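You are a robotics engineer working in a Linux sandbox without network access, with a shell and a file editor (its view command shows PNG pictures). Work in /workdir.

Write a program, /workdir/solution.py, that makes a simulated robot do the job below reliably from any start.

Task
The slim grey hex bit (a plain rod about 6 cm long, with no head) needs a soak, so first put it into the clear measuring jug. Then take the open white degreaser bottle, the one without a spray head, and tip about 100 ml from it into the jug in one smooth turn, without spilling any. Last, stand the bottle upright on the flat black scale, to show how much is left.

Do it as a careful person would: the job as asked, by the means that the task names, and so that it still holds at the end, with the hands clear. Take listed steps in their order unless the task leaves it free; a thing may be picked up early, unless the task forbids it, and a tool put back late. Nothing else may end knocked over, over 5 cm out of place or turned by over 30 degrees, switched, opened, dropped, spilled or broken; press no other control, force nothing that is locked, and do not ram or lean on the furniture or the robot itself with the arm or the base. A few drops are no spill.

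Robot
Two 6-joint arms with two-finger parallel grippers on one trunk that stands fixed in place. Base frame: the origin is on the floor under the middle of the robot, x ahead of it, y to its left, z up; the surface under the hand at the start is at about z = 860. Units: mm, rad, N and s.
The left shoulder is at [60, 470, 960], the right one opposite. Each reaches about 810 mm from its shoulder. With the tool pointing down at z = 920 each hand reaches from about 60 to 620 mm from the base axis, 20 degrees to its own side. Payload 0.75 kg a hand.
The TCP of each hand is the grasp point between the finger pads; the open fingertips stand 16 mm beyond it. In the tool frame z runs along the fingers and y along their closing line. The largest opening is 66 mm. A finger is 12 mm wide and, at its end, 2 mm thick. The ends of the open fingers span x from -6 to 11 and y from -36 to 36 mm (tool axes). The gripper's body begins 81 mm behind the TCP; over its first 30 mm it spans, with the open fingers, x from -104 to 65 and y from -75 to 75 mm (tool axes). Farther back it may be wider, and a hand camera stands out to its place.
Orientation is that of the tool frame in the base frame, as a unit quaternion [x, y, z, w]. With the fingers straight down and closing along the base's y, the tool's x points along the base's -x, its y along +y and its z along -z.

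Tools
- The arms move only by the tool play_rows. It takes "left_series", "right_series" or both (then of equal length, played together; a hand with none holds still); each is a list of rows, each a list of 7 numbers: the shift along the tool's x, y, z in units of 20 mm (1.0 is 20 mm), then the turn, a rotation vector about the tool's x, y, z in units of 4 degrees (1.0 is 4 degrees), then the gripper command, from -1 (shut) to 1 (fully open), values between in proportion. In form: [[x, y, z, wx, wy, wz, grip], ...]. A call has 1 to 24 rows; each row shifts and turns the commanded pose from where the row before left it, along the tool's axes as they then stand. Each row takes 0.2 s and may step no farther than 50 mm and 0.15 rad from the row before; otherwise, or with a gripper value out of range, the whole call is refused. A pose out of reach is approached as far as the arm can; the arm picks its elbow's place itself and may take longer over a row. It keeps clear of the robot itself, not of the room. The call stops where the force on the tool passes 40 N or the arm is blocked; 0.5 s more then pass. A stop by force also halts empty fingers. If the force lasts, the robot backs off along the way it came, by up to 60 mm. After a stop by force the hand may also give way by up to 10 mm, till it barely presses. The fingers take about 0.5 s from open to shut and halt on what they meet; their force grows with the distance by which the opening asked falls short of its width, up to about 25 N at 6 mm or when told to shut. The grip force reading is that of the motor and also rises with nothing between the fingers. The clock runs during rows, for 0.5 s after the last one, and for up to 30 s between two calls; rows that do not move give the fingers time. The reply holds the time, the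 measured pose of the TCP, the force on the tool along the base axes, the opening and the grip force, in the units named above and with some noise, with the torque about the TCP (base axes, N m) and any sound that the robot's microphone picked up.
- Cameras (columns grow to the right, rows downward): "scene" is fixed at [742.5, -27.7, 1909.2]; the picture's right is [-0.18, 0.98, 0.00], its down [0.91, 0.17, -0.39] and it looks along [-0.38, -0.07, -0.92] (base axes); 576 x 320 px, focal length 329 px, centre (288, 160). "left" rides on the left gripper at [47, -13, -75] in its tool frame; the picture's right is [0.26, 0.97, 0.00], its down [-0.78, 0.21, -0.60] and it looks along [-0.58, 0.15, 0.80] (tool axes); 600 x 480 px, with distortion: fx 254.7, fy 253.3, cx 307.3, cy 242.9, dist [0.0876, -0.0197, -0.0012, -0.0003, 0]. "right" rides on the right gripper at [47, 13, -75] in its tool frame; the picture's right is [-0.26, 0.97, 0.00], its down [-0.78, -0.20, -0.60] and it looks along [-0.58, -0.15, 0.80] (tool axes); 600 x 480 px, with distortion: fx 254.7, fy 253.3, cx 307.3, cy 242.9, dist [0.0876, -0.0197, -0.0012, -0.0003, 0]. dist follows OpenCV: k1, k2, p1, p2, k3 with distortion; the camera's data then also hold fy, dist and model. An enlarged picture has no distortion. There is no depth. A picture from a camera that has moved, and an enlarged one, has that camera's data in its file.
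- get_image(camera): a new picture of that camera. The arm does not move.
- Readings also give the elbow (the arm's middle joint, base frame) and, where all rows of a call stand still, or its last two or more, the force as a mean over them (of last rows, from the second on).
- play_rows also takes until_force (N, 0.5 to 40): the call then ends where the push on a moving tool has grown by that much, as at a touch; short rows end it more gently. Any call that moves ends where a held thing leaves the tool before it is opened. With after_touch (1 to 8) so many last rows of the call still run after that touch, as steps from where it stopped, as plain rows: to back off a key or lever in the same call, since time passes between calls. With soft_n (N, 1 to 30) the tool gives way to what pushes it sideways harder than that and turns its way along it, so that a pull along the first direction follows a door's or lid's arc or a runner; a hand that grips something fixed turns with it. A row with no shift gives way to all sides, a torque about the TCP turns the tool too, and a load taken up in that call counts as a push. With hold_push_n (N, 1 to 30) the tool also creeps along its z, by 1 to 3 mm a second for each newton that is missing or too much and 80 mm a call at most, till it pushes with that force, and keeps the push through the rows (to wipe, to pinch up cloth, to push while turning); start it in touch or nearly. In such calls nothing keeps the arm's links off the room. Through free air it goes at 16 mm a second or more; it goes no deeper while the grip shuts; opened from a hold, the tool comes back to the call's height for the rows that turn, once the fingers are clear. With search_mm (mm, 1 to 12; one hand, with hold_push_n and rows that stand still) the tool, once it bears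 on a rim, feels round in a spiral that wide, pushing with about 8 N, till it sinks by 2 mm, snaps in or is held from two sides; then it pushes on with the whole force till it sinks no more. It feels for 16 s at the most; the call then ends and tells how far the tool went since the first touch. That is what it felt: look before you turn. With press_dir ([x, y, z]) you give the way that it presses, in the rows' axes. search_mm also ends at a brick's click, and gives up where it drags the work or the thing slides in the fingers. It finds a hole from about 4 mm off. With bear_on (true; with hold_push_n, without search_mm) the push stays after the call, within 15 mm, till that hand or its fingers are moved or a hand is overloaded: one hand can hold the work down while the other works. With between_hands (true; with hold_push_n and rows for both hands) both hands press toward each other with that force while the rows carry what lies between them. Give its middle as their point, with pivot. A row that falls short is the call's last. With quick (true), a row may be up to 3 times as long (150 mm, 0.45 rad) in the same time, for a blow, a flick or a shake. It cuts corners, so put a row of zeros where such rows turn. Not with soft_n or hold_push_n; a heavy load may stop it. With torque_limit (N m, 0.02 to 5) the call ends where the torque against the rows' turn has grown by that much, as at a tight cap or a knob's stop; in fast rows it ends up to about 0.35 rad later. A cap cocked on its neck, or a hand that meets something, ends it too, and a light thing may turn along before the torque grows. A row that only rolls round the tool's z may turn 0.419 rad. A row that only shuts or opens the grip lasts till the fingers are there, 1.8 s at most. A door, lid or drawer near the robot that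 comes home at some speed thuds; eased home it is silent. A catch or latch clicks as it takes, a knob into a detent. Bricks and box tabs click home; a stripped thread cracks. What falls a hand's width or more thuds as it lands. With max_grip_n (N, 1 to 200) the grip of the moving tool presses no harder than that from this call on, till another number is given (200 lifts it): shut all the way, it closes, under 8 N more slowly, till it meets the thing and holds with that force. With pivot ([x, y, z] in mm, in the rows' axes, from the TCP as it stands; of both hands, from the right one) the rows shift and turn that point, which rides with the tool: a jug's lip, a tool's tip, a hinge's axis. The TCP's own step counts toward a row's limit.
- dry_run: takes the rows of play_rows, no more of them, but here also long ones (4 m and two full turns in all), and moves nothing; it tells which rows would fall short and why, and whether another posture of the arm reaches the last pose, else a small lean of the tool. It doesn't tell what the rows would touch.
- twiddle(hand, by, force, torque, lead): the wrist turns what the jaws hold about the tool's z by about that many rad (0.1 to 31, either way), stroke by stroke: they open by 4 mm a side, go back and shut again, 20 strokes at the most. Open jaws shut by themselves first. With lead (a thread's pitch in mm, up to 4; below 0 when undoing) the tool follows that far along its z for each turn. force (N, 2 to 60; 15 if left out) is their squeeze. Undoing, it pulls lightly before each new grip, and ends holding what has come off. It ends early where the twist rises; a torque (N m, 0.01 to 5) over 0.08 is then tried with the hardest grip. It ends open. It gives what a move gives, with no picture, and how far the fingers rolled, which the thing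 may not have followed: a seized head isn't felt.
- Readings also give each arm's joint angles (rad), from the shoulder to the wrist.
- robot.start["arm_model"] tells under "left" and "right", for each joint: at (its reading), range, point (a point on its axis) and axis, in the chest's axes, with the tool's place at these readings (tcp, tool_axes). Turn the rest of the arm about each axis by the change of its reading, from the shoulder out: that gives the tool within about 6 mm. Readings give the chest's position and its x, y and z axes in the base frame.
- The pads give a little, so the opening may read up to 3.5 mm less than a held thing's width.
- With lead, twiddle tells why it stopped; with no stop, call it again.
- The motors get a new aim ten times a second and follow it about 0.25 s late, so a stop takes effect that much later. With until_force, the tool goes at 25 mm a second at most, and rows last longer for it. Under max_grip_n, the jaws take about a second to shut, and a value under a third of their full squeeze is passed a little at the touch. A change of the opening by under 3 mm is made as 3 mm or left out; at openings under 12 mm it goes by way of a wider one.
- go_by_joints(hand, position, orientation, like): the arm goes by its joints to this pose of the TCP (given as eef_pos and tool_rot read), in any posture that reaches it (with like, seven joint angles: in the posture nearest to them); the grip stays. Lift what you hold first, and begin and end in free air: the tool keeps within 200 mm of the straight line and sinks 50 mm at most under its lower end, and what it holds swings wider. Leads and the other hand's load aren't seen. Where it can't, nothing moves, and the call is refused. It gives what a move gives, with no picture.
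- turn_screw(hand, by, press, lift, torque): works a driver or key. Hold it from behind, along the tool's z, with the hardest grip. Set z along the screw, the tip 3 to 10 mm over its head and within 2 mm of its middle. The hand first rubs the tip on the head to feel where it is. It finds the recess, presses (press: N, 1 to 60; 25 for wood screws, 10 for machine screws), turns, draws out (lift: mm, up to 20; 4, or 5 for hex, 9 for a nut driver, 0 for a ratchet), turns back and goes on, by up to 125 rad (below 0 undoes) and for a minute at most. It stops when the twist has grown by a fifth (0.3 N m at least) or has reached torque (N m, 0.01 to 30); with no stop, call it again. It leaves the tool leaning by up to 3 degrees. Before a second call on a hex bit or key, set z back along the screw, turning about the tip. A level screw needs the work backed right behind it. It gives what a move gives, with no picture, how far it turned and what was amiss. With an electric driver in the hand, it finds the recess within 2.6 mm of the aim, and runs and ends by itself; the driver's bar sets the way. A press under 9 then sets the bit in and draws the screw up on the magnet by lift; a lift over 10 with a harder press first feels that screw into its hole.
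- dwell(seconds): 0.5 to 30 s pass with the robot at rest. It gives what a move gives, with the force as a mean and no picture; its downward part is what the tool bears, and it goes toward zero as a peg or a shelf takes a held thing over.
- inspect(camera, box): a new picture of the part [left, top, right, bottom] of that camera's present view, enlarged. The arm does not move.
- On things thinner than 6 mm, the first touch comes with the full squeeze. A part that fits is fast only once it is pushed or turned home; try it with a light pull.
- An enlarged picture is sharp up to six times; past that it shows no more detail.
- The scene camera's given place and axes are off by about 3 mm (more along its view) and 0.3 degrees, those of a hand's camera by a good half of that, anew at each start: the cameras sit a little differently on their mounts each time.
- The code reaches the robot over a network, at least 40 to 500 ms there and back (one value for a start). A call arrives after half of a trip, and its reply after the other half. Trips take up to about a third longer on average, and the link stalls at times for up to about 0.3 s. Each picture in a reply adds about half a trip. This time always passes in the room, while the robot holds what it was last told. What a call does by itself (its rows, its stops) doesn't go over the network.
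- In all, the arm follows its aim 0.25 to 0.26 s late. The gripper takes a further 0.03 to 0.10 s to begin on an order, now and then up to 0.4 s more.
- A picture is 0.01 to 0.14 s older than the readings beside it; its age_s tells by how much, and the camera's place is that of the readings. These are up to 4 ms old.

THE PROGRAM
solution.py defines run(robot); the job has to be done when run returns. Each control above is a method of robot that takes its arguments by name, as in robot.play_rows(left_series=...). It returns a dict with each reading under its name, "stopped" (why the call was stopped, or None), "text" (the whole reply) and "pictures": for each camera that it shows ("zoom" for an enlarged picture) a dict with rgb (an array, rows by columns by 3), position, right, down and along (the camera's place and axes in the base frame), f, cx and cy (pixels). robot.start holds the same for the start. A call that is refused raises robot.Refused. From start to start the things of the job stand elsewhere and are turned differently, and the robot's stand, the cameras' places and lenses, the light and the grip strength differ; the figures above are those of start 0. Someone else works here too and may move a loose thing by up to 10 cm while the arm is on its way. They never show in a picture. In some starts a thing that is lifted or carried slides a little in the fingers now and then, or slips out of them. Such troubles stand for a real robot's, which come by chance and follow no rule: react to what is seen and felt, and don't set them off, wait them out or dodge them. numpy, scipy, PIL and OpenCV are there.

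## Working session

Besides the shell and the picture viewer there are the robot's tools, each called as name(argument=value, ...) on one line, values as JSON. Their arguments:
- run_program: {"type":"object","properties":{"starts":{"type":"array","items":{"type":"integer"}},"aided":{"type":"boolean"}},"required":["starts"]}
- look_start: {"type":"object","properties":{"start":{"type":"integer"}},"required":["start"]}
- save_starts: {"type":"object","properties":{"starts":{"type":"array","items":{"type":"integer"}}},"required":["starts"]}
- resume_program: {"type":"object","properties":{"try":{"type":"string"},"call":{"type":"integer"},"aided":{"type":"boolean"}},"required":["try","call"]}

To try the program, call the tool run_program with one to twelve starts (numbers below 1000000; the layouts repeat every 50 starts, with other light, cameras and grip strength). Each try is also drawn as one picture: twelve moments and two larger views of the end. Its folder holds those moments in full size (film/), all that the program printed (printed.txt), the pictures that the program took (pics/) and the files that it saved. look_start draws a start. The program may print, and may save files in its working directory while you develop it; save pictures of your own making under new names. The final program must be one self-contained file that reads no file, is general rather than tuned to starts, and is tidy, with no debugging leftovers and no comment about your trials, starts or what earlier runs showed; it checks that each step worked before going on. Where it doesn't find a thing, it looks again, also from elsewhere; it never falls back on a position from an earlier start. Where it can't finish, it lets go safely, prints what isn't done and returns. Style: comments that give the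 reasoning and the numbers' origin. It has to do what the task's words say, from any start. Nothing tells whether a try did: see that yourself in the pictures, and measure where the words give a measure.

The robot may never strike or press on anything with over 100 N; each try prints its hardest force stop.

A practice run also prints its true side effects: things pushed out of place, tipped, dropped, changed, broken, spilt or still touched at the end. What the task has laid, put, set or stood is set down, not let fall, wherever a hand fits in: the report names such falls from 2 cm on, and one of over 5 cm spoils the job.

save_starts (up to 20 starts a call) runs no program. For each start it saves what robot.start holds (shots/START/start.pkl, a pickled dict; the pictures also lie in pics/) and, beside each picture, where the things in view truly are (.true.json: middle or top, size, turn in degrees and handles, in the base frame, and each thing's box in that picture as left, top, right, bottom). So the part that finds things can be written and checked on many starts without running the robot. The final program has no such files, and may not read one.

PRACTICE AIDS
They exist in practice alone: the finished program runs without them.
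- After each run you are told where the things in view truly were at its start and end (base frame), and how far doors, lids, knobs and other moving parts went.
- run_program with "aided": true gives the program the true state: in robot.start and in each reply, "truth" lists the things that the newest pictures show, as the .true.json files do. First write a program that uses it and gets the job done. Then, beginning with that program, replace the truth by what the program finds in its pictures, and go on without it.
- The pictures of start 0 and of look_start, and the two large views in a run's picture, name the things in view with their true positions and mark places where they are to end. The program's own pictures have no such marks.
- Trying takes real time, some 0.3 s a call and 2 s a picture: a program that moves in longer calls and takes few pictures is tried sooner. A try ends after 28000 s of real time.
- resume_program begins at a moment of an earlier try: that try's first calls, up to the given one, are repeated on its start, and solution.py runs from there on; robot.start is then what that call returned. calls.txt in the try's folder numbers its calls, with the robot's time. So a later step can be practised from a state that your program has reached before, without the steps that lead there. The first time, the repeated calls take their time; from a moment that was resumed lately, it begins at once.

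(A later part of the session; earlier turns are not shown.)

```bash
cd /workdir && sed -n 1,270p src/b_vision.py
```

```text
# ------------------------------------------------------------------------------------- pictures

class View:
    """A picture together with the camera that took it."""

    def __init__(self, picture):
        self.rgb = np.ascontiguousarray(picture["rgb"])
        self.at = np.array(picture["position"], float)
        u, _, vt = np.linalg.svd(np.c_[picture["right"], picture["down"], picture["along"]])
        self.axes = u @ vt  # the given axes are rounded, so not quite at right angles
        self.focal = np.array([picture["f"], picture.get("fy") or picture["f"]], float)
        self.centre = np.array([picture["cx"], picture["cy"]]) - 0.5  # pixel corner to pixel middle
        self.lens = None if picture.get("dist") is None else np.array(picture["dist"], float)

    @property
    def size(self):
        return np.array(self.rgb.shape[1::-1])

    def project(self, points):
        d = (np.asarray(points, float) - self.at) @ self.axes
        depth = np.maximum(d[..., 2], 1e-3)
        x, y = d[..., 0] / depth, d[..., 1] / depth
        if self.lens is not None:
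            k1, k2, p1, p2, _ = self.lens
            r2 = np.minimum(x * x + y * y, 3.0)  # the polynomial folds back outside the picture
            gain = 1 + k1 * r2 + k2 * r2 * r2
            x, y = (x * gain + 2 * p1 * x * y + p2 * (r2 + 2 * x * x),
                    y * gain + p1 * (r2 + 2 * y * y) + 2 * p2 * x * y)
        return np.stack([x, y], -1) * self.focal + self.centre

    def rays(self, pixels):
        xy = (np.reshape(pixels, (-1, 2)) - self.centre) / self.focal
        if self.lens is not None:
            xy = cv2.undistortPoints(xy[:, None], np.eye(3), self.lens)[:, 0]
        return unit(np.c_[xy, np.ones(len(xy))] @ self.axes.T).reshape(np.shape(pixels)[:-1] + (3,))

    def shows(self, pixels, margin=1):
        return np.all((pixels > margin) & (pixels < self.size - 1 - margin), -1)

    def moved(self, shift, rotation):
        """The same picture, as taken from a camera that is shifted and turned by so much."""
        other = copy.copy(self)
        other.at, other.axes = self.at + shift, rotation @ self.axes
        return other

    def box_round(self, point, radius):
        """A box for the zoom, of the picture's own shape, that holds a ball round the point."""
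        half = radius * self.focal[1] / norm(point - self.at) * self.size / self.size[1]
        half = np.clip(half, self.size / 12, self.size / 2)  # a zoom is sharp up to six times
        middle = np.clip(self.project(point), half, self.size - half)
        return [int(round(v)) for v in np.r_[middle - half, middle + half]]


def sample(image, pixels):
    """The image's values between its pixels; remap takes no side over 32767, hence the folding."""
    flat = np.asarray(pixels, np.float32).reshape(-1, 2)
    folded = np.r_[flat, np.zeros((-len(flat) % 1024, 2), np.float32)].reshape(-1, 1024, 2)
    values = cv2.remap(image, folded, None, cv2.INTER_LINEAR, borderMode=cv2.BORDER_REPLICATE)
    return values.reshape((-1,) + image.shape[2:])[:len(flat)].reshape(np.shape(pixels)[:-1] + image.shape[2:])


def blur(image, sigma):
    return cv2.GaussianBlur(image.astype(np.float32), (0, 0), sigma)


def tones(rgb, sigma):
    """Lightness, warmth (red over blue) and greenness, as logarithms: light and colour cast then
    only add a constant to each."""
    red, green, blue = np.moveaxis(np.log(blur(rgb, sigma) + 6), -1, 0)
    return np.dstack([(red + green + blue) / 3, red - blue, green - (red + blue) / 2])


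def edge_tones(rgb, sigma):
    """Tones weighed for finding edges: colour tells things apart where shading does not."""
    return tones(rgb, sigma) * np.float32([0.55, 1.4, 2.3])


def stitch(whole, tiles, gain=3):
    """One enlarged picture from a camera's overlapping zooms."""
    big = copy.copy(whole)
    big.focal, big.centre = whole.focal * gain, (whole.centre + 0.5) * gain - 0.5
    coarse = cv2.resize(whole.rgb, None, fx=gain, fy=gain, interpolation=cv2.INTER_CUBIC).astype(np.float32)
    total, weight = 1e-3 * coarse, np.full(coarse.shape[:2] + (1,), 1e-3, np.float32)
    size = total.shape[1::-1]
    for tile in tiles:
        scale = big.focal / tile.focal
        warp = np.c_[np.diag(scale), big.centre - scale * tile.centre]
        ramps = [np.clip(np.minimum(np.arange(n), np.arange(n)[::-1]) / 30, 0, 1) for n in tile.size[::-1]]
        fade = cv2.warpAffine(np.outer(*ramps).astype(np.float32), warp, size)[..., None]
        part = fade * cv2.warpAffine(tile.rgb, warp, size, flags=cv2.INTER_CUBIC, borderMode=cv2.BORDER_REPLICATE)
        total += part * (fade * coarse).sum((0, 1)) / part.sum((0, 1))  # each zoom has its own exposure
        weight += fade
    big.rgb = np.clip(total / weight, 0, 255).astype(np.uint8)
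    return big


class Sheet:
    """A level grid onto which pictures are laid flat: rows run along x, columns along y."""

    def __init__(self, low, high, step):
        self.low, self.step = np.array(low, float), step
        self.xy = np.stack(np.meshgrid(*(np.arange(a, b, step) for a, b in zip(low, high)), indexing="ij"), -1)

    def points(self, height=0.0):
        return np.dstack([self.xy, np.full(self.xy.shape[:2], BENCH + height)])

    def lay(self, view, image, height=0.0):
        """The image on the plane that far over the bench, and which cells it covers."""
        pixels = view.project(self.points(height))
        return sample(image, pixels), view.shows(pixels)

    def read(self, image, points):
        return sample(image, ((points[..., :2] - self.low) / self.step)[..., ::-1])

    def peaks(self, score, count, apart):
        """The best places, each so far from the better ones, as (row, column) pairs."""
        score = score.copy()
        for _ in range(count):
            cell = np.unravel_index(score.argmax(), score.shape)
            yield cell
            score[norm(self.xy - self.xy[cell]) < apart] = -np.inf


# The part of the bench that the hands and their cameras can cover.
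BENCH_AREA = (150, -640), (910, 640)


# ------------------------------------------------------------------- the bench as the reference

def wood_tone(view):
    """The tones of the bench top: the commonest warm colour where the picture looks down on it."""
    rays = view.rays(np.dstack(np.meshgrid(*(np.arange(0, n, 6) for n in view.size))))
    tone = tones(view.rgb[::6, ::6], 0.5)[rays[..., 2] < -0.3]
    warm = tone[(tone[:, 1] > 0.12) & (tone[:, 0] > 3.2)]
    if len(warm) < 20:
        return np.full(3, 9.0)  # like nothing in any picture
    counts, edges = np.histogram(warm[:, 1], np.arange(0.12, 1.3, 0.02))
    commonest = edges[np.convolve(counts, np.hanning(9), "same").argmax()] + 0.01
    return np.median(warm[np.abs(warm[:, 1] - commonest) < 0.1], axis=0)


def wood_mask(rgb, valid, wood):
    """Where bare bench shows; the limits span its planks, stains and soft shadows."""
    mask = valid & np.all(np.abs(tones(rgb, 1.2) - wood) < [0.6, 0.16, 0.06], -1)
    mask = cv2.morphologyEx(mask.astype(np.uint8), cv2.MORPH_CLOSE, np.ones((3, 3), np.uint8))
    return cv2.erode(mask, np.ones((7, 7), np.uint8)) > 0


def grain(lightness, mask, fine, wide):
    """The wood's pattern between two scales, with nothing from outside the mask."""
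    mask = mask.astype(np.float32)
    sharp, smooth = (blur(lightness * mask, s) / (blur(mask, s) + 1e-4) for s in (fine, wide))
    return np.clip(sharp - smooth, -0.1, 0.1) * mask


class BenchMap:
    """The bench top from above, made from the scene camera's stitched zooms."""

    PATCH = 12  # half a patch in cells of 2 mm: wider than a plank, yet hardly bent by 6 degrees

    def __init__(self, view):
        fine = Sheet(*BENCH_AREA, 1)
        rgb, valid = fine.lay(view, view.rgb)
        wood = wood_mask(rgb, valid, wood_tone(view))
        self.sheet = Sheet(*BENCH_AREA, 2)
        self.wood = wood[::2, ::2]
        self.score = 0  # DEV
        self.grain = np.ascontiguousarray(grain(tones(rgb, 0.3)[..., 0], wood, 2, 14)[::2, ::2])

    def locate(self, view, doubt):
        """The shift and rotation that put a hand's camera where it truly is, or None.

        doubt scales the search: 1 covers the 6 degrees and the millimetres that readings miss by."""
        pixels = np.dstack(np.meshgrid(*(np.arange(2, n, 4) for n in view.size)))
        steep = (view.rays(pixels)[..., 2] < -0.3).astype(np.uint8)  # flatter rays smear the grain
        wood = wood_mask(view.rgb, cv2.resize(steep, tuple(view.size)) > 0, wood_tone(view))
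        image = np.dstack([tones(view.rgb, 0.6)[..., 0], wood.astype(np.float32)])
        spread = np.array([8, 8, 8, 0.04, 0.04, 0.04])
        shift, rotation, score = np.zeros(3), np.eye(3), 0.0
        for reach, scale in ((int(30 * doubt), doubt), (6, 0.2)):
            guess = view.moved(shift, rotation)
            patches = self._match_patches(guess, image, reach)
            if patches is None:
                return None
            step, score = self._best_step(guess, *patches, spread * scale)
            shift, rotation = shift + step[:3], turn(step[3:]) @ rotation
        self.score = score  # DEV
        # The score is a mean squared correlation: about 0.1 by chance, 0.3 to 0.8 when in place.
        return (shift, rotation) if score > 0.22 else None

    def _match_patches(self, view, image, reach):
        """For each patch of bare wood: its place, its weight and how well it fits at each offset."""
        flat, valid = self.sheet.lay(view, image)
        mask = (valid & (flat[..., 1] > 0.99)).astype(np.float32)
        pattern = grain(flat[..., 0], mask, 1, 7)
        padded = np.pad(self.grain, reach)
        half, found = self.PATCH, []
        for i, j in itertools.product(*(range(half, n - half, half) for n in mask.shape)):
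            own = np.s_[i - half:i + half, j - half:j + half]
            cover = mask[own].mean()
            if cover < 0.4 or self.wood[own].mean() < 0.1:
                continue
            around = padded[i - half:i + half + 2 * reach, j - half:j + half + 2 * reach]
            energy = np.maximum(cv2.matchTemplate(around ** 2, mask[own], cv2.TM_CCORR), 0) + 0.03
            fit = cv2.matchTemplate(around, pattern[own], cv2.TM_CCORR)
            fit /= np.sqrt(energy * ((pattern[own] ** 2).sum() + 0.01))
            found.append((np.r_[self.sheet.xy[i, j], BENCH], cover, np.maximum(fit, 0) ** 2))
        found = sorted(found, key=lambda patch: norm(patch[0] - view.at) / patch[1])[:400]  # near and whole ones
        return [np.array(column) for column in zip(*found)] if len(found) >= 20 else None

    def _best_step(self, view, places, weights, fits, spread):
        """The camera's step that suits all patches best. Grain repeats, so there are many false
        peaks: a population of trial steps is bred rather than one of them improved."""
        rays = places - view.at
        weights = weights * np.clip(-unit(rays)[:, 2] / 0.6, 0, 1) ** 2
        width = fits.shape[1]
        stack = fits.reshape(-1, width).astype(np.float32)

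        def scores(steps):
            turned = rays @ np.swapaxes(turn(steps[:, 3:]), 1, 2)
            eyes = view.at + steps[:, None, :3]
            hits = eyes + turned * ((BENCH - eyes[..., 2:]) / np.minimum(turned[..., 2:], -1))
            cells = (hits - places)[..., :2] / self.sheet.step + width // 2
            within = np.all((cells >= 0) & (cells <= width - 1), -1)
            cells[..., 0] += np.arange(len(places)) * width
            return (sample(stack, cells[..., ::-1]) * within) @ weights - 0.02 * ((steps / spread) ** 2).sum(1)

        random = np.random.default_rng(0)
        steps = random.normal(size=(int(100 * width), 6)) * spread
        values = scores(steps)
        for generation in range(25):
            kept = np.argsort(-values)[:max(40, 5 * width - 20 * generation)]
            a, b, c = steps[kept][random.integers(len(kept), size=(3, 600))]
            bred = a + (b - c) * random.uniform(0.1, 0.8, (600, 1)) + random.normal(size=(600, 6)) * spread / 100
            steps, values = np.r_[steps[kept], bred], np.r_[values[kept], scores(bred)]
        return steps[values.argmax()], values.max() / weights.sum()


# ------------------------------------------------------------------------- shapes of the things
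# All sizes were measured on the things in enlarged pictures. Origins lie on the surface under them.

BIT_LENGTH, BIT_THICKNESS = 60.0, 10.0  # along its own x
SCALE_HALF, SCALE_TOP, PAN_AHEAD = np.array([108.0, 83.0]), 18.0, 18.0  # the display takes the near end
JUG_HEIGHT, JUG_RIM, JUG_BASE, JUG_FLOOR = 145.0, 59.0, 48.5, 4.0  # the handle is along its own x
JUG_HANDLE_END, JUG_HANDLE_HALF, JUG_SPOUT_END = 101.0, 11.0, 71.0
BOTTLE_HEIGHT, BOTTLE_RADIUS, NECK_RADIUS, MOUTH_RADIUS = 188.0, 35.0, 14.0, 12.6
FLANGE_HEIGHT, FLANGE_RADIUS = 171.0, 16.9  # a green ring, 2 mm thick, at the foot of the neck
BOTTLE_PROFILE = np.array([(0, 31), (2, 34), (6, 35), (127, 35), (131, 34.6), (135, 33.4),
                           (166, 14.8), (169, 14), (188, 14)], float).T  # heights, radii


def bottle_radius(height):
    return np.interp(height, *BOTTLE_PROFILE, left=0, right=0)


def ring(radius, height, count):
    """Points and tangents of a level circle."""
    angles = np.arange(count) * 2 * np.pi / count
    return radius * level(angles) + height * UP, level(angles + np.pi / 2)


def stroke(start, end, count):
    """Points and tangents of a straight edge."""
    points = np.linspace(start, end, count).astype(float)
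    return points, np.tile(unit(points[-1] - points[0]), (count, 1))


def joined(parts):
    return tuple(np.concatenate(column) for column in zip(*parts))
```

```bash
cd /workdir && sed -n '271,$p' src/b_vision.py; cat src/b_zliquid.py; cat dev/new.py dev/t.py dev/sum.sh dev/lg.sh dev/g.py
```

```text
def flanks(eye, heights, radii, slopes):
    """Where the sight lines from the eye graze an upright round body, on both sides."""
    cosine = (radii + slopes * (eye[2] - heights)) / max(norm(eye[:2]), 1e-3)
    real = np.abs(cosine) < 1
    parts = []
    for side in (1, -1):
        outward = level(heading_of(eye) + side * np.arccos(cosine[real]))
        parts.append((radii[real, None] * outward + heights[real, None] * UP, slopes[real, None] * outward + UP))
    return parts


def bottle_outline(eye):
    """The bottle's edges that show from the eye, in its own axes."""
    heights = np.r_[10:126:4, 136:166:2.5, 175:187:2]
    slopes = bottle_radius(heights + 0.5) - bottle_radius(heights - 0.5)
    parts = flanks(eye, heights, bottle_radius(heights), slopes)
    outward, tangents = ring(1, 0, 40)
    for low, high in ((127, 135), (0.2, 6)):  # the rounded shoulder and foot, seen end on
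        heights = np.linspace(low, high, 17)
        radii = bottle_radius(heights)
        skin = outward[:, None] * radii[:, None] + heights[:, None] * UP
        facing = ((outward[:, None] - np.gradient(radii, heights)[:, None] * UP) * (eye - skin)).sum(-1)
        grazed = facing[:, 1:] * facing[:, :-1] < 0
        parts.append((skin[np.arange(40), grazed.argmax(1)][grazed.any(1)], tangents[grazed.any(1)]))
    near = outward @ unit(eye * [1, 1, 0])
    parts.append((FLANGE_RADIUS * outward + (FLANGE_HEIGHT - 0.8 * np.sign(near))[:, None] * UP, tangents))
    parts.append(((NECK_RADIUS * outward + (FLANGE_HEIGHT + 0.9) * UP)[near > 0.3], tangents[near > 0.3]))
    parts.append(((NECK_RADIUS * outward + BOTTLE_HEIGHT * UP)[near < 0], tangents[near < 0]))
    parts.append(ring(MOUTH_RADIUS + 0.1, BOTTLE_HEIGHT, 30))
    points, tangents = joined(parts)
    sight = points[:, None] + unit(eye - points)[:, None] * np.r_[2:30:2, 30:200:6][:, None]
    hidden = np.any(norm(sight[..., :2]) < bottle_radius(sight[..., 2]) - 1, axis=1)
    return points[~hidden], tangents[~hidden]


def jug_outline(eye):
    """Rim with spout, base, flanks and handle top of the jug; being clear, it hides none of them."""
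    angles = np.linspace(-np.pi, np.pi, 90, endpoint=False)
    radii = JUG_RIM + (JUG_SPOUT_END - JUG_RIM) * np.exp(-((np.pi - np.abs(angles)) / 0.35) ** 2)
    rim = radii[:, None] * level(angles) + (JUG_HEIGHT - 1) * UP
    heights = np.arange(10.0, 110, 8)
    slopes = np.full(len(heights), (JUG_RIM - JUG_BASE) / JUG_HEIGHT)
    handle = [stroke((63, y, 130), (90, y, 128), 8) for y in (JUG_HANDLE_HALF, -JUG_HANDLE_HALF)]
    return joined([(rim, np.roll(rim, -1, 0) - np.roll(rim, 1, 0)), ring(JUG_BASE, 2, 40), *handle,
                   *flanks(eye, heights, JUG_BASE + slopes * heights, slopes)])


def scale_outline(eye):
    """The straight parts of the scale's top edge."""
    x, y = SCALE_HALF
    return joined([stroke((s * x, 20 - y, SCALE_TOP), (s * x, y - 20, SCALE_TOP), 20) for s in (1, -1)] +
                  [stroke((20 - x, s * y, SCALE_TOP), (x - 20, s * y, SCALE_TOP), 28) for s in (1, -1)])


# --------------------------------------------------------------------------- finding the things

def seen_edges(view, pose, points, tangents):
    """The pixels of outline points, and the directions across the outline there."""
    pixels = view.project(place(pose, points))
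    along = unit(view.project(place(pose, points + 0.1 * unit(tangents))) - pixels)
    return pixels, along[..., ::-1] * [1, -1]


def fit_edges(view, outline, pose, slack, reach=5.0, hinge=0.0, free=None):
    """Moves a shape until its outline lies on the picture's edges.

    slack tells how far it may plausibly shift along and turn about the base axes; turns are about
    the point that lies `hinge` up its own z. Returns the pose and the share of the outline found."""
    slack = np.array(slack, float) + 1e-6
    pivot = pose.at + hinge * pose.axes[:, 2]
    per_mm = view.focal[0] / norm(pivot - view.at)
    tone = edge_tones(view.rgb, max(0.8, 0.2 * per_mm))

    def stepped(step):
        rotation = turn(step[3:] * slack[3:])
        return Pose(pivot + step[:3] * slack[:3] + rotation @ (pose.at - pivot), rotation @ pose.axes)

    step, share = np.zeros(6), 0.0
    for width in np.geomspace(reach, 0.8, 8):
        now = stepped(step)
        points, tangents = outline((view.at - now.at) @ now.axes)
        pixels, across = seen_edges(view, now, points, tangents)
        usable = view.shows(pixels, 3)
        if free is not None:
            usable &= sample(free, pixels) > 0.9
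        if usable.mean() < 0.3:
            return now, 0.0
        points, pixels, across = points[usable], pixels[usable], across[usable]
        offsets, strength = nearest_edges(tone, pixels, across, max(2.5, width * per_mm), max(0.8, per_mm / 4))

        def misses(trial):
            return (((view.project(place(stepped(trial), points)) - pixels) * across).sum(1) - offsets) / per_mm

        before = misses(step)
        slopes = np.stack([(misses(step + d) - before) * 100 for d in np.eye(6) / 100], 1)
        change, tolerance = np.zeros(6), max(0.3 * width, 0.5 / per_mm)
        for _ in range(6):  # least squares that take ever less notice of stray edges
            weights = strength / (1 + ((before + slopes @ change) / tolerance) ** 2) ** 2 / (2 * tolerance) ** 2
            change = -np.linalg.solve((slopes.T * weights) @ slopes + np.eye(6), (slopes.T * weights) @ before + step)
        step = step + change
        share = np.mean((np.abs(misses(step)) < max(1.0, 0.8 / per_mm)) * strength)
    return stepped(step), share


def nearest_edges(tone, pixels, across, width, half_step):
    """For each pixel, the offset to a near and clear edge along `across`, and its strength (0 to 1)."""
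    offsets = np.linspace(-width, width, 2 * int(1.5 * width) + 1)
    line = pixels[:, None] + offsets[:, None] * across[:, None]
    rise = norm(sample(tone, line + half_step * across[:, None]) - sample(tone, line - half_step * across[:, None]))
    peak = (rise[:, 1:-1] >= rise[:, :-2]) & (rise[:, 1:-1] > rise[:, 2:])
    merit = peak * (rise / (rise + 0.1) * np.exp(-0.85 * (offsets / width) ** 2))[:, 1:-1]
    rows, best = np.arange(len(pixels)), merit.argmax(1)
    a, b, c = (rise[rows, best + k] for k in range(3))
    between = np.clip(0.5 * (a - c) / np.minimum(a - 2 * b + c, -1e-9), -0.5, 0.5)
    return offsets[best + 1] + between * (offsets[1] - offsets[0]), np.clip(b / 0.08, 0, 1) * peak[rows, best]


def edge_directions(tone):
    """Each pixel's edge direction as a doubled angle, alike for faint and for strong edges."""
    gradient = cv2.Sobel(tone, -1, 1, 0, scale=1 / 8) + 1j * cv2.Sobel(tone, -1, 0, 1, scale=1 / 8)
    doubled = (gradient ** 2).sum(-1) / ((np.abs(gradient) ** 2).sum(-1) + 0.015 ** 2)
    return np.dstack([doubled.real, doubled.imag]).astype(np.float32)


def outline_score(view, directions, pose, outline):
    """How well the picture's edges run along an outline: 0 by chance, up to 1."""
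    pixels, across = seen_edges(view, pose, *outline((view.at - pose.at) @ pose.axes))
    doubled = np.stack([across[:, 0] ** 2 - across[:, 1] ** 2, 2 * across[:, 0] * across[:, 1]], 1)
    return np.mean((sample(directions, pixels) * doubled).sum(1) * view.shows(pixels))


def shows_in_place(view, pose, outline):
    """Whether enough of a thing's outline shows within a few mm of where it should be."""
    fitted, share = fit_edges(view, outline, pose, (3, 3, 1, 0, 0, 0.03), reach=4)
    score = outline_score(view, edge_directions(edge_tones(view.rgb, 1.0)), fitted, outline)
    NOTE("in place", fitted.at - pose.at, share, score)
    return score > 0.33 and norm(fitted.at - pose.at) < 8


def circle_scores(view, sheet, radius, height):
    """For each cell, how well edges run round a level circle above it. Straight grain cancels out."""
    rgb, valid = sheet.lay(view, view.rgb, height)
    directions = edge_directions(edge_tones(rgb, 0.9)) * valid[..., None]
    cells = np.arange(-int(radius + 4), int(radius + 4) + 1, sheet.step)
    spot = cells + 1j * cells[:, None]
    band = np.exp(-0.5 * ((np.abs(spot) - radius) / 1.2) ** 2)
    kernel = band / band.sum() * np.exp(2j * np.angle(spot))
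    return cv2.filter2D(directions[..., 0], -1, kernel.real) + cv2.filter2D(directions[..., 1], -1, kernel.imag)


def oblong_scores(sheet, image, half, border, headings):
    """For each cell, how well the image is 1 in a rectangle round it and 0 along all four sides,
    and the rectangle's best heading. The worst end counts, so that a cable is no rod."""
    reach = int((norm(half) + 2 * border) / sheet.step)
    cells = np.arange(-reach, reach + 1) * sheet.step
    scores = []
    for heading in headings:
        spots = np.stack(np.meshgrid(cells, cells, indexing="ij"), -1) @ about(2, heading)[:2, :2]

        def mean_over(middle, size):
            kernel = np.clip((size - np.abs(spots - middle)) / sheet.step + 0.5, 0, 1).prod(-1)
            return cv2.filter2D(image, -1, kernel / kernel.sum())

        ends = [mean_over((s * (half[0] + border), 0), (border / 2, half[1] + border)) for s in (1, -1)]
        sides = [mean_over((0, s * (half[1] + border)), (half[0], border / 2)) for s in (1, -1)]
        scores.append(mean_over((0, 0), half) - 2 * np.maximum(*ends) - (sides[0] + sides[1]) / 2)
    return np.max(scores, 0), headings[np.argmax(scores, 0)]


def greyness(view, sheet, height):
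    """Per cell: 0 for the wood's colour up to 1 for none, and the lightness against the wood's."""
    rgb, valid = sheet.lay(view, view.rgb, height)
    tone, wood = tones(rgb, 0.7), wood_tone(view)
    grey = np.clip((wood[1] - tone[..., 1] - 0.1) / 0.25, 0, 1)  # wood is about 0.5 warmer than grey
    return (grey * valid).astype(np.float32), tone[..., 0] - wood[0]


# Each finder searches an area ((x, y) low, (x, y) high) of the bench and gives a pose or None.

def find_jug(view, area):
    sheet = Sheet(*area, 1)
    score = circle_scores(view, sheet, JUG_RIM, JUG_HEIGHT - 1) + circle_scores(view, sheet, JUG_BASE - 1, 3) / 2
    cell = next(sheet.peaks(score, 1, 0))
    directions = edge_directions(edge_tones(view.rgb, 0.9))
    jug = max((standing(*sheet.xy[cell], heading) for heading in np.radians(np.arange(0, 360, 3))),
              key=lambda pose: outline_score(view, directions, pose, jug_outline))
    jug, _ = fit_edges(view, jug_outline, jug, (5, 5, 0, 0, 0, 0.1), reach=3)
    NOTE("jug", jug.at, score[cell], outline_score(view, directions, jug, jug_outline))
    return jug if score[cell] > 0.5 and outline_score(view, directions, jug, jug_outline) > 0.35 else None


def find_bottle(view, area, raised=0.0):
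    """Only the open bottle has a round mouth, ring and shoulder at these heights."""
    sheet = Sheet(*area, 1)
    grey, lightness = greyness(view, sheet, raised + 150)
    circles = (MOUTH_RADIUS + 0.4, BOTTLE_HEIGHT), (FLANGE_RADIUS, FLANGE_HEIGHT), (BOTTLE_RADIUS - 0.3, 130)
    score = blur(grey * (lightness > -0.35), 14) + sum(circle_scores(view, sheet, r, raised + z) for r, z in circles) / 2
    guesses = [shifted(standing(*sheet.xy[cell]), raised * UP) for cell in sheet.peaks(score, 3, 40)]
    fits = [fit_edges(view, bottle_outline, guess, (5, 5, 0, 0, 0, 0), reach=3, hinge=150) for guess in guesses
            if view.shows(view.project(guess.at + 150 * UP), 20)]
    bottle, share = max(fits, key=lambda fit: fit[1], default=(standing(0, 0), 0))
    NOTE("bottle", bottle.at, [f[1] for f in fits])
    return bottle if share > 0.52 else None


def find_scale(view, area):
    sheet = Sheet(*area, 4)
    grey, lightness = greyness(view, sheet, SCALE_TOP)
    dark = np.maximum(0.7 * grey, lightness < -0.7).astype(np.float32)  # its gloss may look light grey
    score, headings = oblong_scores(sheet, dark, SCALE_HALF, 10, np.radians(np.arange(-90, 90, 5)))
    cell = next(sheet.peaks(score, 1, 0))
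    scale, share = fit_edges(view, scale_outline, standing(*sheet.xy[cell], headings[cell]),
                             (5, 5, 0, 0, 0, 0.1), reach=8)
    NOTE("scale", scale.at, score[cell], share)
    return scale if score[cell] > 0.3 and share > 0.4 else None


def find_bit(view, area, least=0.68):
    """The grey rod of the bit's size that lies by itself; a bolt's shank is thinner and fills less."""
    sheet = Sheet(*area, 1)
    grey, _ = greyness(view, sheet, BIT_THICKNESS / 2)
    half = np.array([BIT_LENGTH, BIT_THICKNESS]) / 2
    score, headings = oblong_scores(sheet, grey, half, 5, np.radians(np.arange(-90, 90, 6)))
    cell = next(sheet.peaks(score, 1, 0))
    NOTE("bit", sheet.xy[cell], [score[c] for c in sheet.peaks(score, 3, 40)])
    return standing(*sheet.xy[cell], headings[cell]) if score[cell] > least else None


def finger_outline(gap):
    """The dark edges of both fingers as the hand's camera sees them, in the tool's axes."""
    parts = []
    for side in (1, -1):
        for start, end, count in (((0.3, 0, 15.9), (5.8, 0, 15.9), 10),  # the tip
                                  ((-2.8, 0.4, 12.3), (-16.5, 4.1, -26), 16),  # the pad's far edge
                                  ((8.2, 5.0, 12.9), (13.8, 16.3, -14), 16)):  # the finger's back
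            ends = (np.array([start, end]) + [0, gap / 2, 0]) * [1, side, 1]
            parts.append(stroke(*ends, count))
    return joined(parts)




# ----------------------------------------------------------------------------------- the liquid

BORE, BOTTLE_FLOOR, NECK_FOOT = 34.0, 2.0, 169.0  # the bottle inside; its wall is 1 mm thick
JUG_BORE, JUG_TAPER = JUG_BASE - 1.5, (JUG_RIM - JUG_BASE) / JUG_HEIGHT  # the jug inside


def tint(rgb):
    """Green over red, as a logarithm: the degreaser takes the red out of whatever lies behind it."""
    smooth = np.log(blur(rgb, 1.0) + 6)
    return smooth[..., 1] - smooth[..., 0]


def rise(profiles, half):
    """Along the first axis, the mean of so many values after each place less that of those before."""
    return correlate1d(profiles, np.r_[[-1] * half, 0, [1] * half] / half, axis=0, mode="nearest")


def read_fill(view, bottle):
    """The ml in the upright bottle, from the liquid's edge on the far wall as it shows through the
    mouth; or None."""
    eye = (view.at - bottle.at) @ bottle.axes
    heights = np.arange(130, 5, -0.5)
    wall = BORE * level(heading_of(-eye) + np.linspace(-0.5, 0.5, 41)) + heights[:, None, None] * UP
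    shows = np.all([norm((eye + (wall - eye) * (z - eye[2]) / (wall[..., 2:] - eye[2]))[..., :2]) < MOUTH_RADIUS - 1
                    for z in (NECK_FOOT, BOTTLE_HEIGHT)], 0)
    rows = shows.sum(1) > 8
    if rows.sum() < 40:
        return None
    profile = (sample(tint(view.rgb), view.project(place(bottle, wall))) * shows)[rows].sum(1) / shows[rows].sum(1)
    steps = rise(profile, 10)
    NOTE("fill", heights[rows][steps.argmax()], steps.max(), heights[rows][[0, -1]])
    return np.pi * BORE ** 2 * (heights[rows][steps.argmax()] - BOTTLE_FLOOR) / 1000 if steps.max() > 0.025 else None


def tilt_keeping(volume):
    """The tilt at which just so many ml lie below the mouth's lower lip."""
    height, across = np.meshgrid(np.arange(BOTTLE_FLOOR + 1, BOTTLE_HEIGHT, 2), np.arange(-BORE, BORE, 0.5) + 0.25)
    cells = 2 * np.sqrt(np.maximum((bottle_radius(height) - 1) ** 2 - across ** 2, 0)) / 1000
    tilts = np.radians(np.arange(110, 40, -1))
    kept = [cells[(height - BOTTLE_HEIGHT) * np.cos(t) < (across - MOUTH_RADIUS) * np.sin(t)].sum() for t in tilts]
    return np.interp(volume, kept, tilts)


def read_jug(view, jug):
    """The ml in the jug, seen from the side. The pool's depth is taken between its own lower edge
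    and its surface all round the wall, so that neither the camera's error nor waves count much."""
    heights = np.arange(-8, 36, 0.25)
    bore = JUG_BORE + JUG_TAPER * np.maximum(heights, 0)
    arc = level(heading_of(jug.at - view.at) + np.linspace(-1.1, 1.1, 80)) * bore[:, None, None]
    far, near = view.project(jug.at + np.array([arc, -arc]) + heights[:, None, None] * UP)
    tinted, greenness = tint(view.rgb), tones(view.rgb, 1.0)[..., 2]

    def edge(image, wall, sign):
        """At each height, the share of the wall along which the image clearly rises (1) or falls (-1)."""
        return np.clip(sign * rise(sample(image, wall), 8) / 0.25, 0, 1).mean(1)

    def middle(strength):
        """The middle of the highest hump, which waves make wide."""
        peak = heights[gaussian_filter1d(strength, 4).argmax()]
        near_peak = np.abs(heights - peak) < 3
        return np.average(heights[near_peak], weights=(strength[near_peak] - strength[near_peak].min()) ** 2 + 1e-9)

    floor = edge(tinted, near, 1) * (heights < 12)
    NOTE("floor", floor.max())
    if floor.max() < 0.35:
        return 0.0
    surface = (edge(tinted, far, -1) + edge(greenness, near, -1)) * (heights > middle(floor) + 1)
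    depth = middle(surface) - middle(floor)
    NOTE("gauge", middle(floor), floor.max(), surface.max())
    return np.pi * (JUG_BORE + JUG_TAPER * (JUG_FLOOR + depth / 2)) ** 2 * depth / 1000


def trend(volumes, period):
    """The present volume and flow (ml/s) from the last 2.5 s of readings. Each is good to some 4 ml;
    what they leave open is filled in from the flow that the tilt was chosen for, 13 +- 5 ml/s."""
    volumes = volumes[-max(3, int(2.5 / period)):]
    ages = period * np.arange(len(volumes))[::-1]
    rows = np.r_[np.c_[np.ones(len(ages)), -ages] / 4, [[0, 1 / 5]]]
    return np.linalg.lstsq(rows, np.r_[np.divide(volumes, 4), 13 / 5], rcond=None)[0]
import sys,pickle,glob,json; sys.path.insert(0,'/workdir/dev')
for f in sorted(glob.glob('/workdir/src/[a-e]_*.py')): exec(compile(open(f).read(),f,'exec'))
from PIL import Image
from mont import mont; from plot import plot
np.set_printoptions(precision=2,suppress=True,linewidth=170)
def load(f):
    d=json.load(open(f+'.json')); d['rgb']=np.array(Image.open(f+'.png').convert('RGB')); return d
def tr(T,name): return [t for t in T if t['name']==name][0]
def draw(view,pose,outline,k=1,col=(255,0,0),im=None):
    im=cv2.resize(view.rgb,None,fx=k,fy=k,interpolation=cv2.INTER_CUBIC) if im is None else im
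    for u in view.project(place(pose,outline((view.at-pose.at)@pose.axes)[0])):
        if np.abs(u).max()<5000: cv2.circle(im,tuple(np.round(((u+.5)*k-.5)*8).astype(int)),8,col,-1,8,3)
    return im
def NOTE(*a): print('   ',*[np.round(x,2) if not isinstance(x,str) else x for x in a])
def LEAD(*a): pass
def TRUTH(*a): pass
def DUMP(*a): pass
def FINISH(*a): pass
def mk(d):
    v=View.__new__(View); v.__dict__.update(d); return v
def CHECK(*a): pass
def FORCE(*a): pass
def LOOK(*a): pass
exec(open('dev/new.py').read())
class R: pass
JOINT_RANGE[0][2]=float(sys.argv[1])
for s in range(20):
    r=R(); r.start=pickle.load(open(f'shots/{s}/start.pkl','rb')); T=sum((json.load(open(f'shots/{s}/pics/000_{c}.true.json'))['things'] for c in('scene','left','right')),[])
    bit=standing(*tr(T,'long hex bit')['centre'][:2]); jug=standing(*tr(T,'jug')['top'][:2],np.radians(tr(T,'jug')['yaw'])); bot=standing(*tr(T,'degreaser bottle')['centre'][:2]); pan=np.array(tr(T,'kitchen scale pan')['top']); scale=standing(pan[0]-18,pan[1])
    t0=time.time(); out=f'{s:2d} bit{bit.at[:2].round()} jug{jug.at[:2].round()} bot{bot.at[:2].round()} '
    for side in('left','right'):
        a=Arm(r,side); base=[far_side_obstacle(scale)]
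        out+='| %s %3d %3d %3d '%(side[0],*[norm((p-a.shoulder)[:2]) for p in (bot.at,jug.at,pan)])
        G=sorted(bit_grips(a,bit,base+[jug_obstacle(jug),bottle_obstacle(bot)]),key=lambda g:-g[0]); out+=f'n{len(G):1d}'
        w=way_into_jug(G[0][1],jug,base+[bottle_obstacle(bot)]) if G else None
        out+='y ' if w is not None else '- '
        held=neck_hold(0)
        for sign in(1,-1):
            ob=base+[jug_obstacle(jug)]; h=Hold(a,sign,held)
            out+='%d%d%d '%(len(standing_paths(h,bot.at,ob)),len(pours(h,jug,ob)),len(standing_paths(h,pan+20*unit((a.shoulder-pan)*[1,1,0]),ob)))
    print(out)
#!/bin/bash
for d in "$@"; do echo "== $d"; grep -E "^(pour|tilt|volume|poured|watch|   truth tipped|fill|TROUBLE|take)" /workdir/runs/$d/log.txt | sed -e "s/'yaw.*'tilt'/ tilt/; s/, 'foot_top_z.*}//" | awk '/truth tipped/{if(!n++)print; next} /^volume/{printf "(%.0f %.0f %.0f %.1f) ",$2,$3,$4,$6; next}{print}' | cut -c1-260 | head -${N:-16}; done
#!/bin/bash
# lg.sh run [before] : log round the troubles
grep -v "lead\|^line" /workdir/runs/$1/log.txt | grep -B${2:-6} -m${3:-2} TROUBLE | cut -c1-170
exec(open('/workdir/dev/new.py').read())
ims=[]
for d in sys.argv[1:]:
    D=pickle.load(open(f'runs/{d}/dumps.pkl','rb'))
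    P=[x for x in D if x[0]=='pour']; E=[x for x in D if x[0]=='empty'][-1]
    ims+=[mk(E[2][1]).rgb]+[mk(x[1]).rgb for x in (P[0],P[len(P)//2],P[-2],P[-1])]+[cv2.resize(np.array(Image.open(f'runs/{d}/display.png')),(600,333))]
mont(ims,6,scale=0.45)
```

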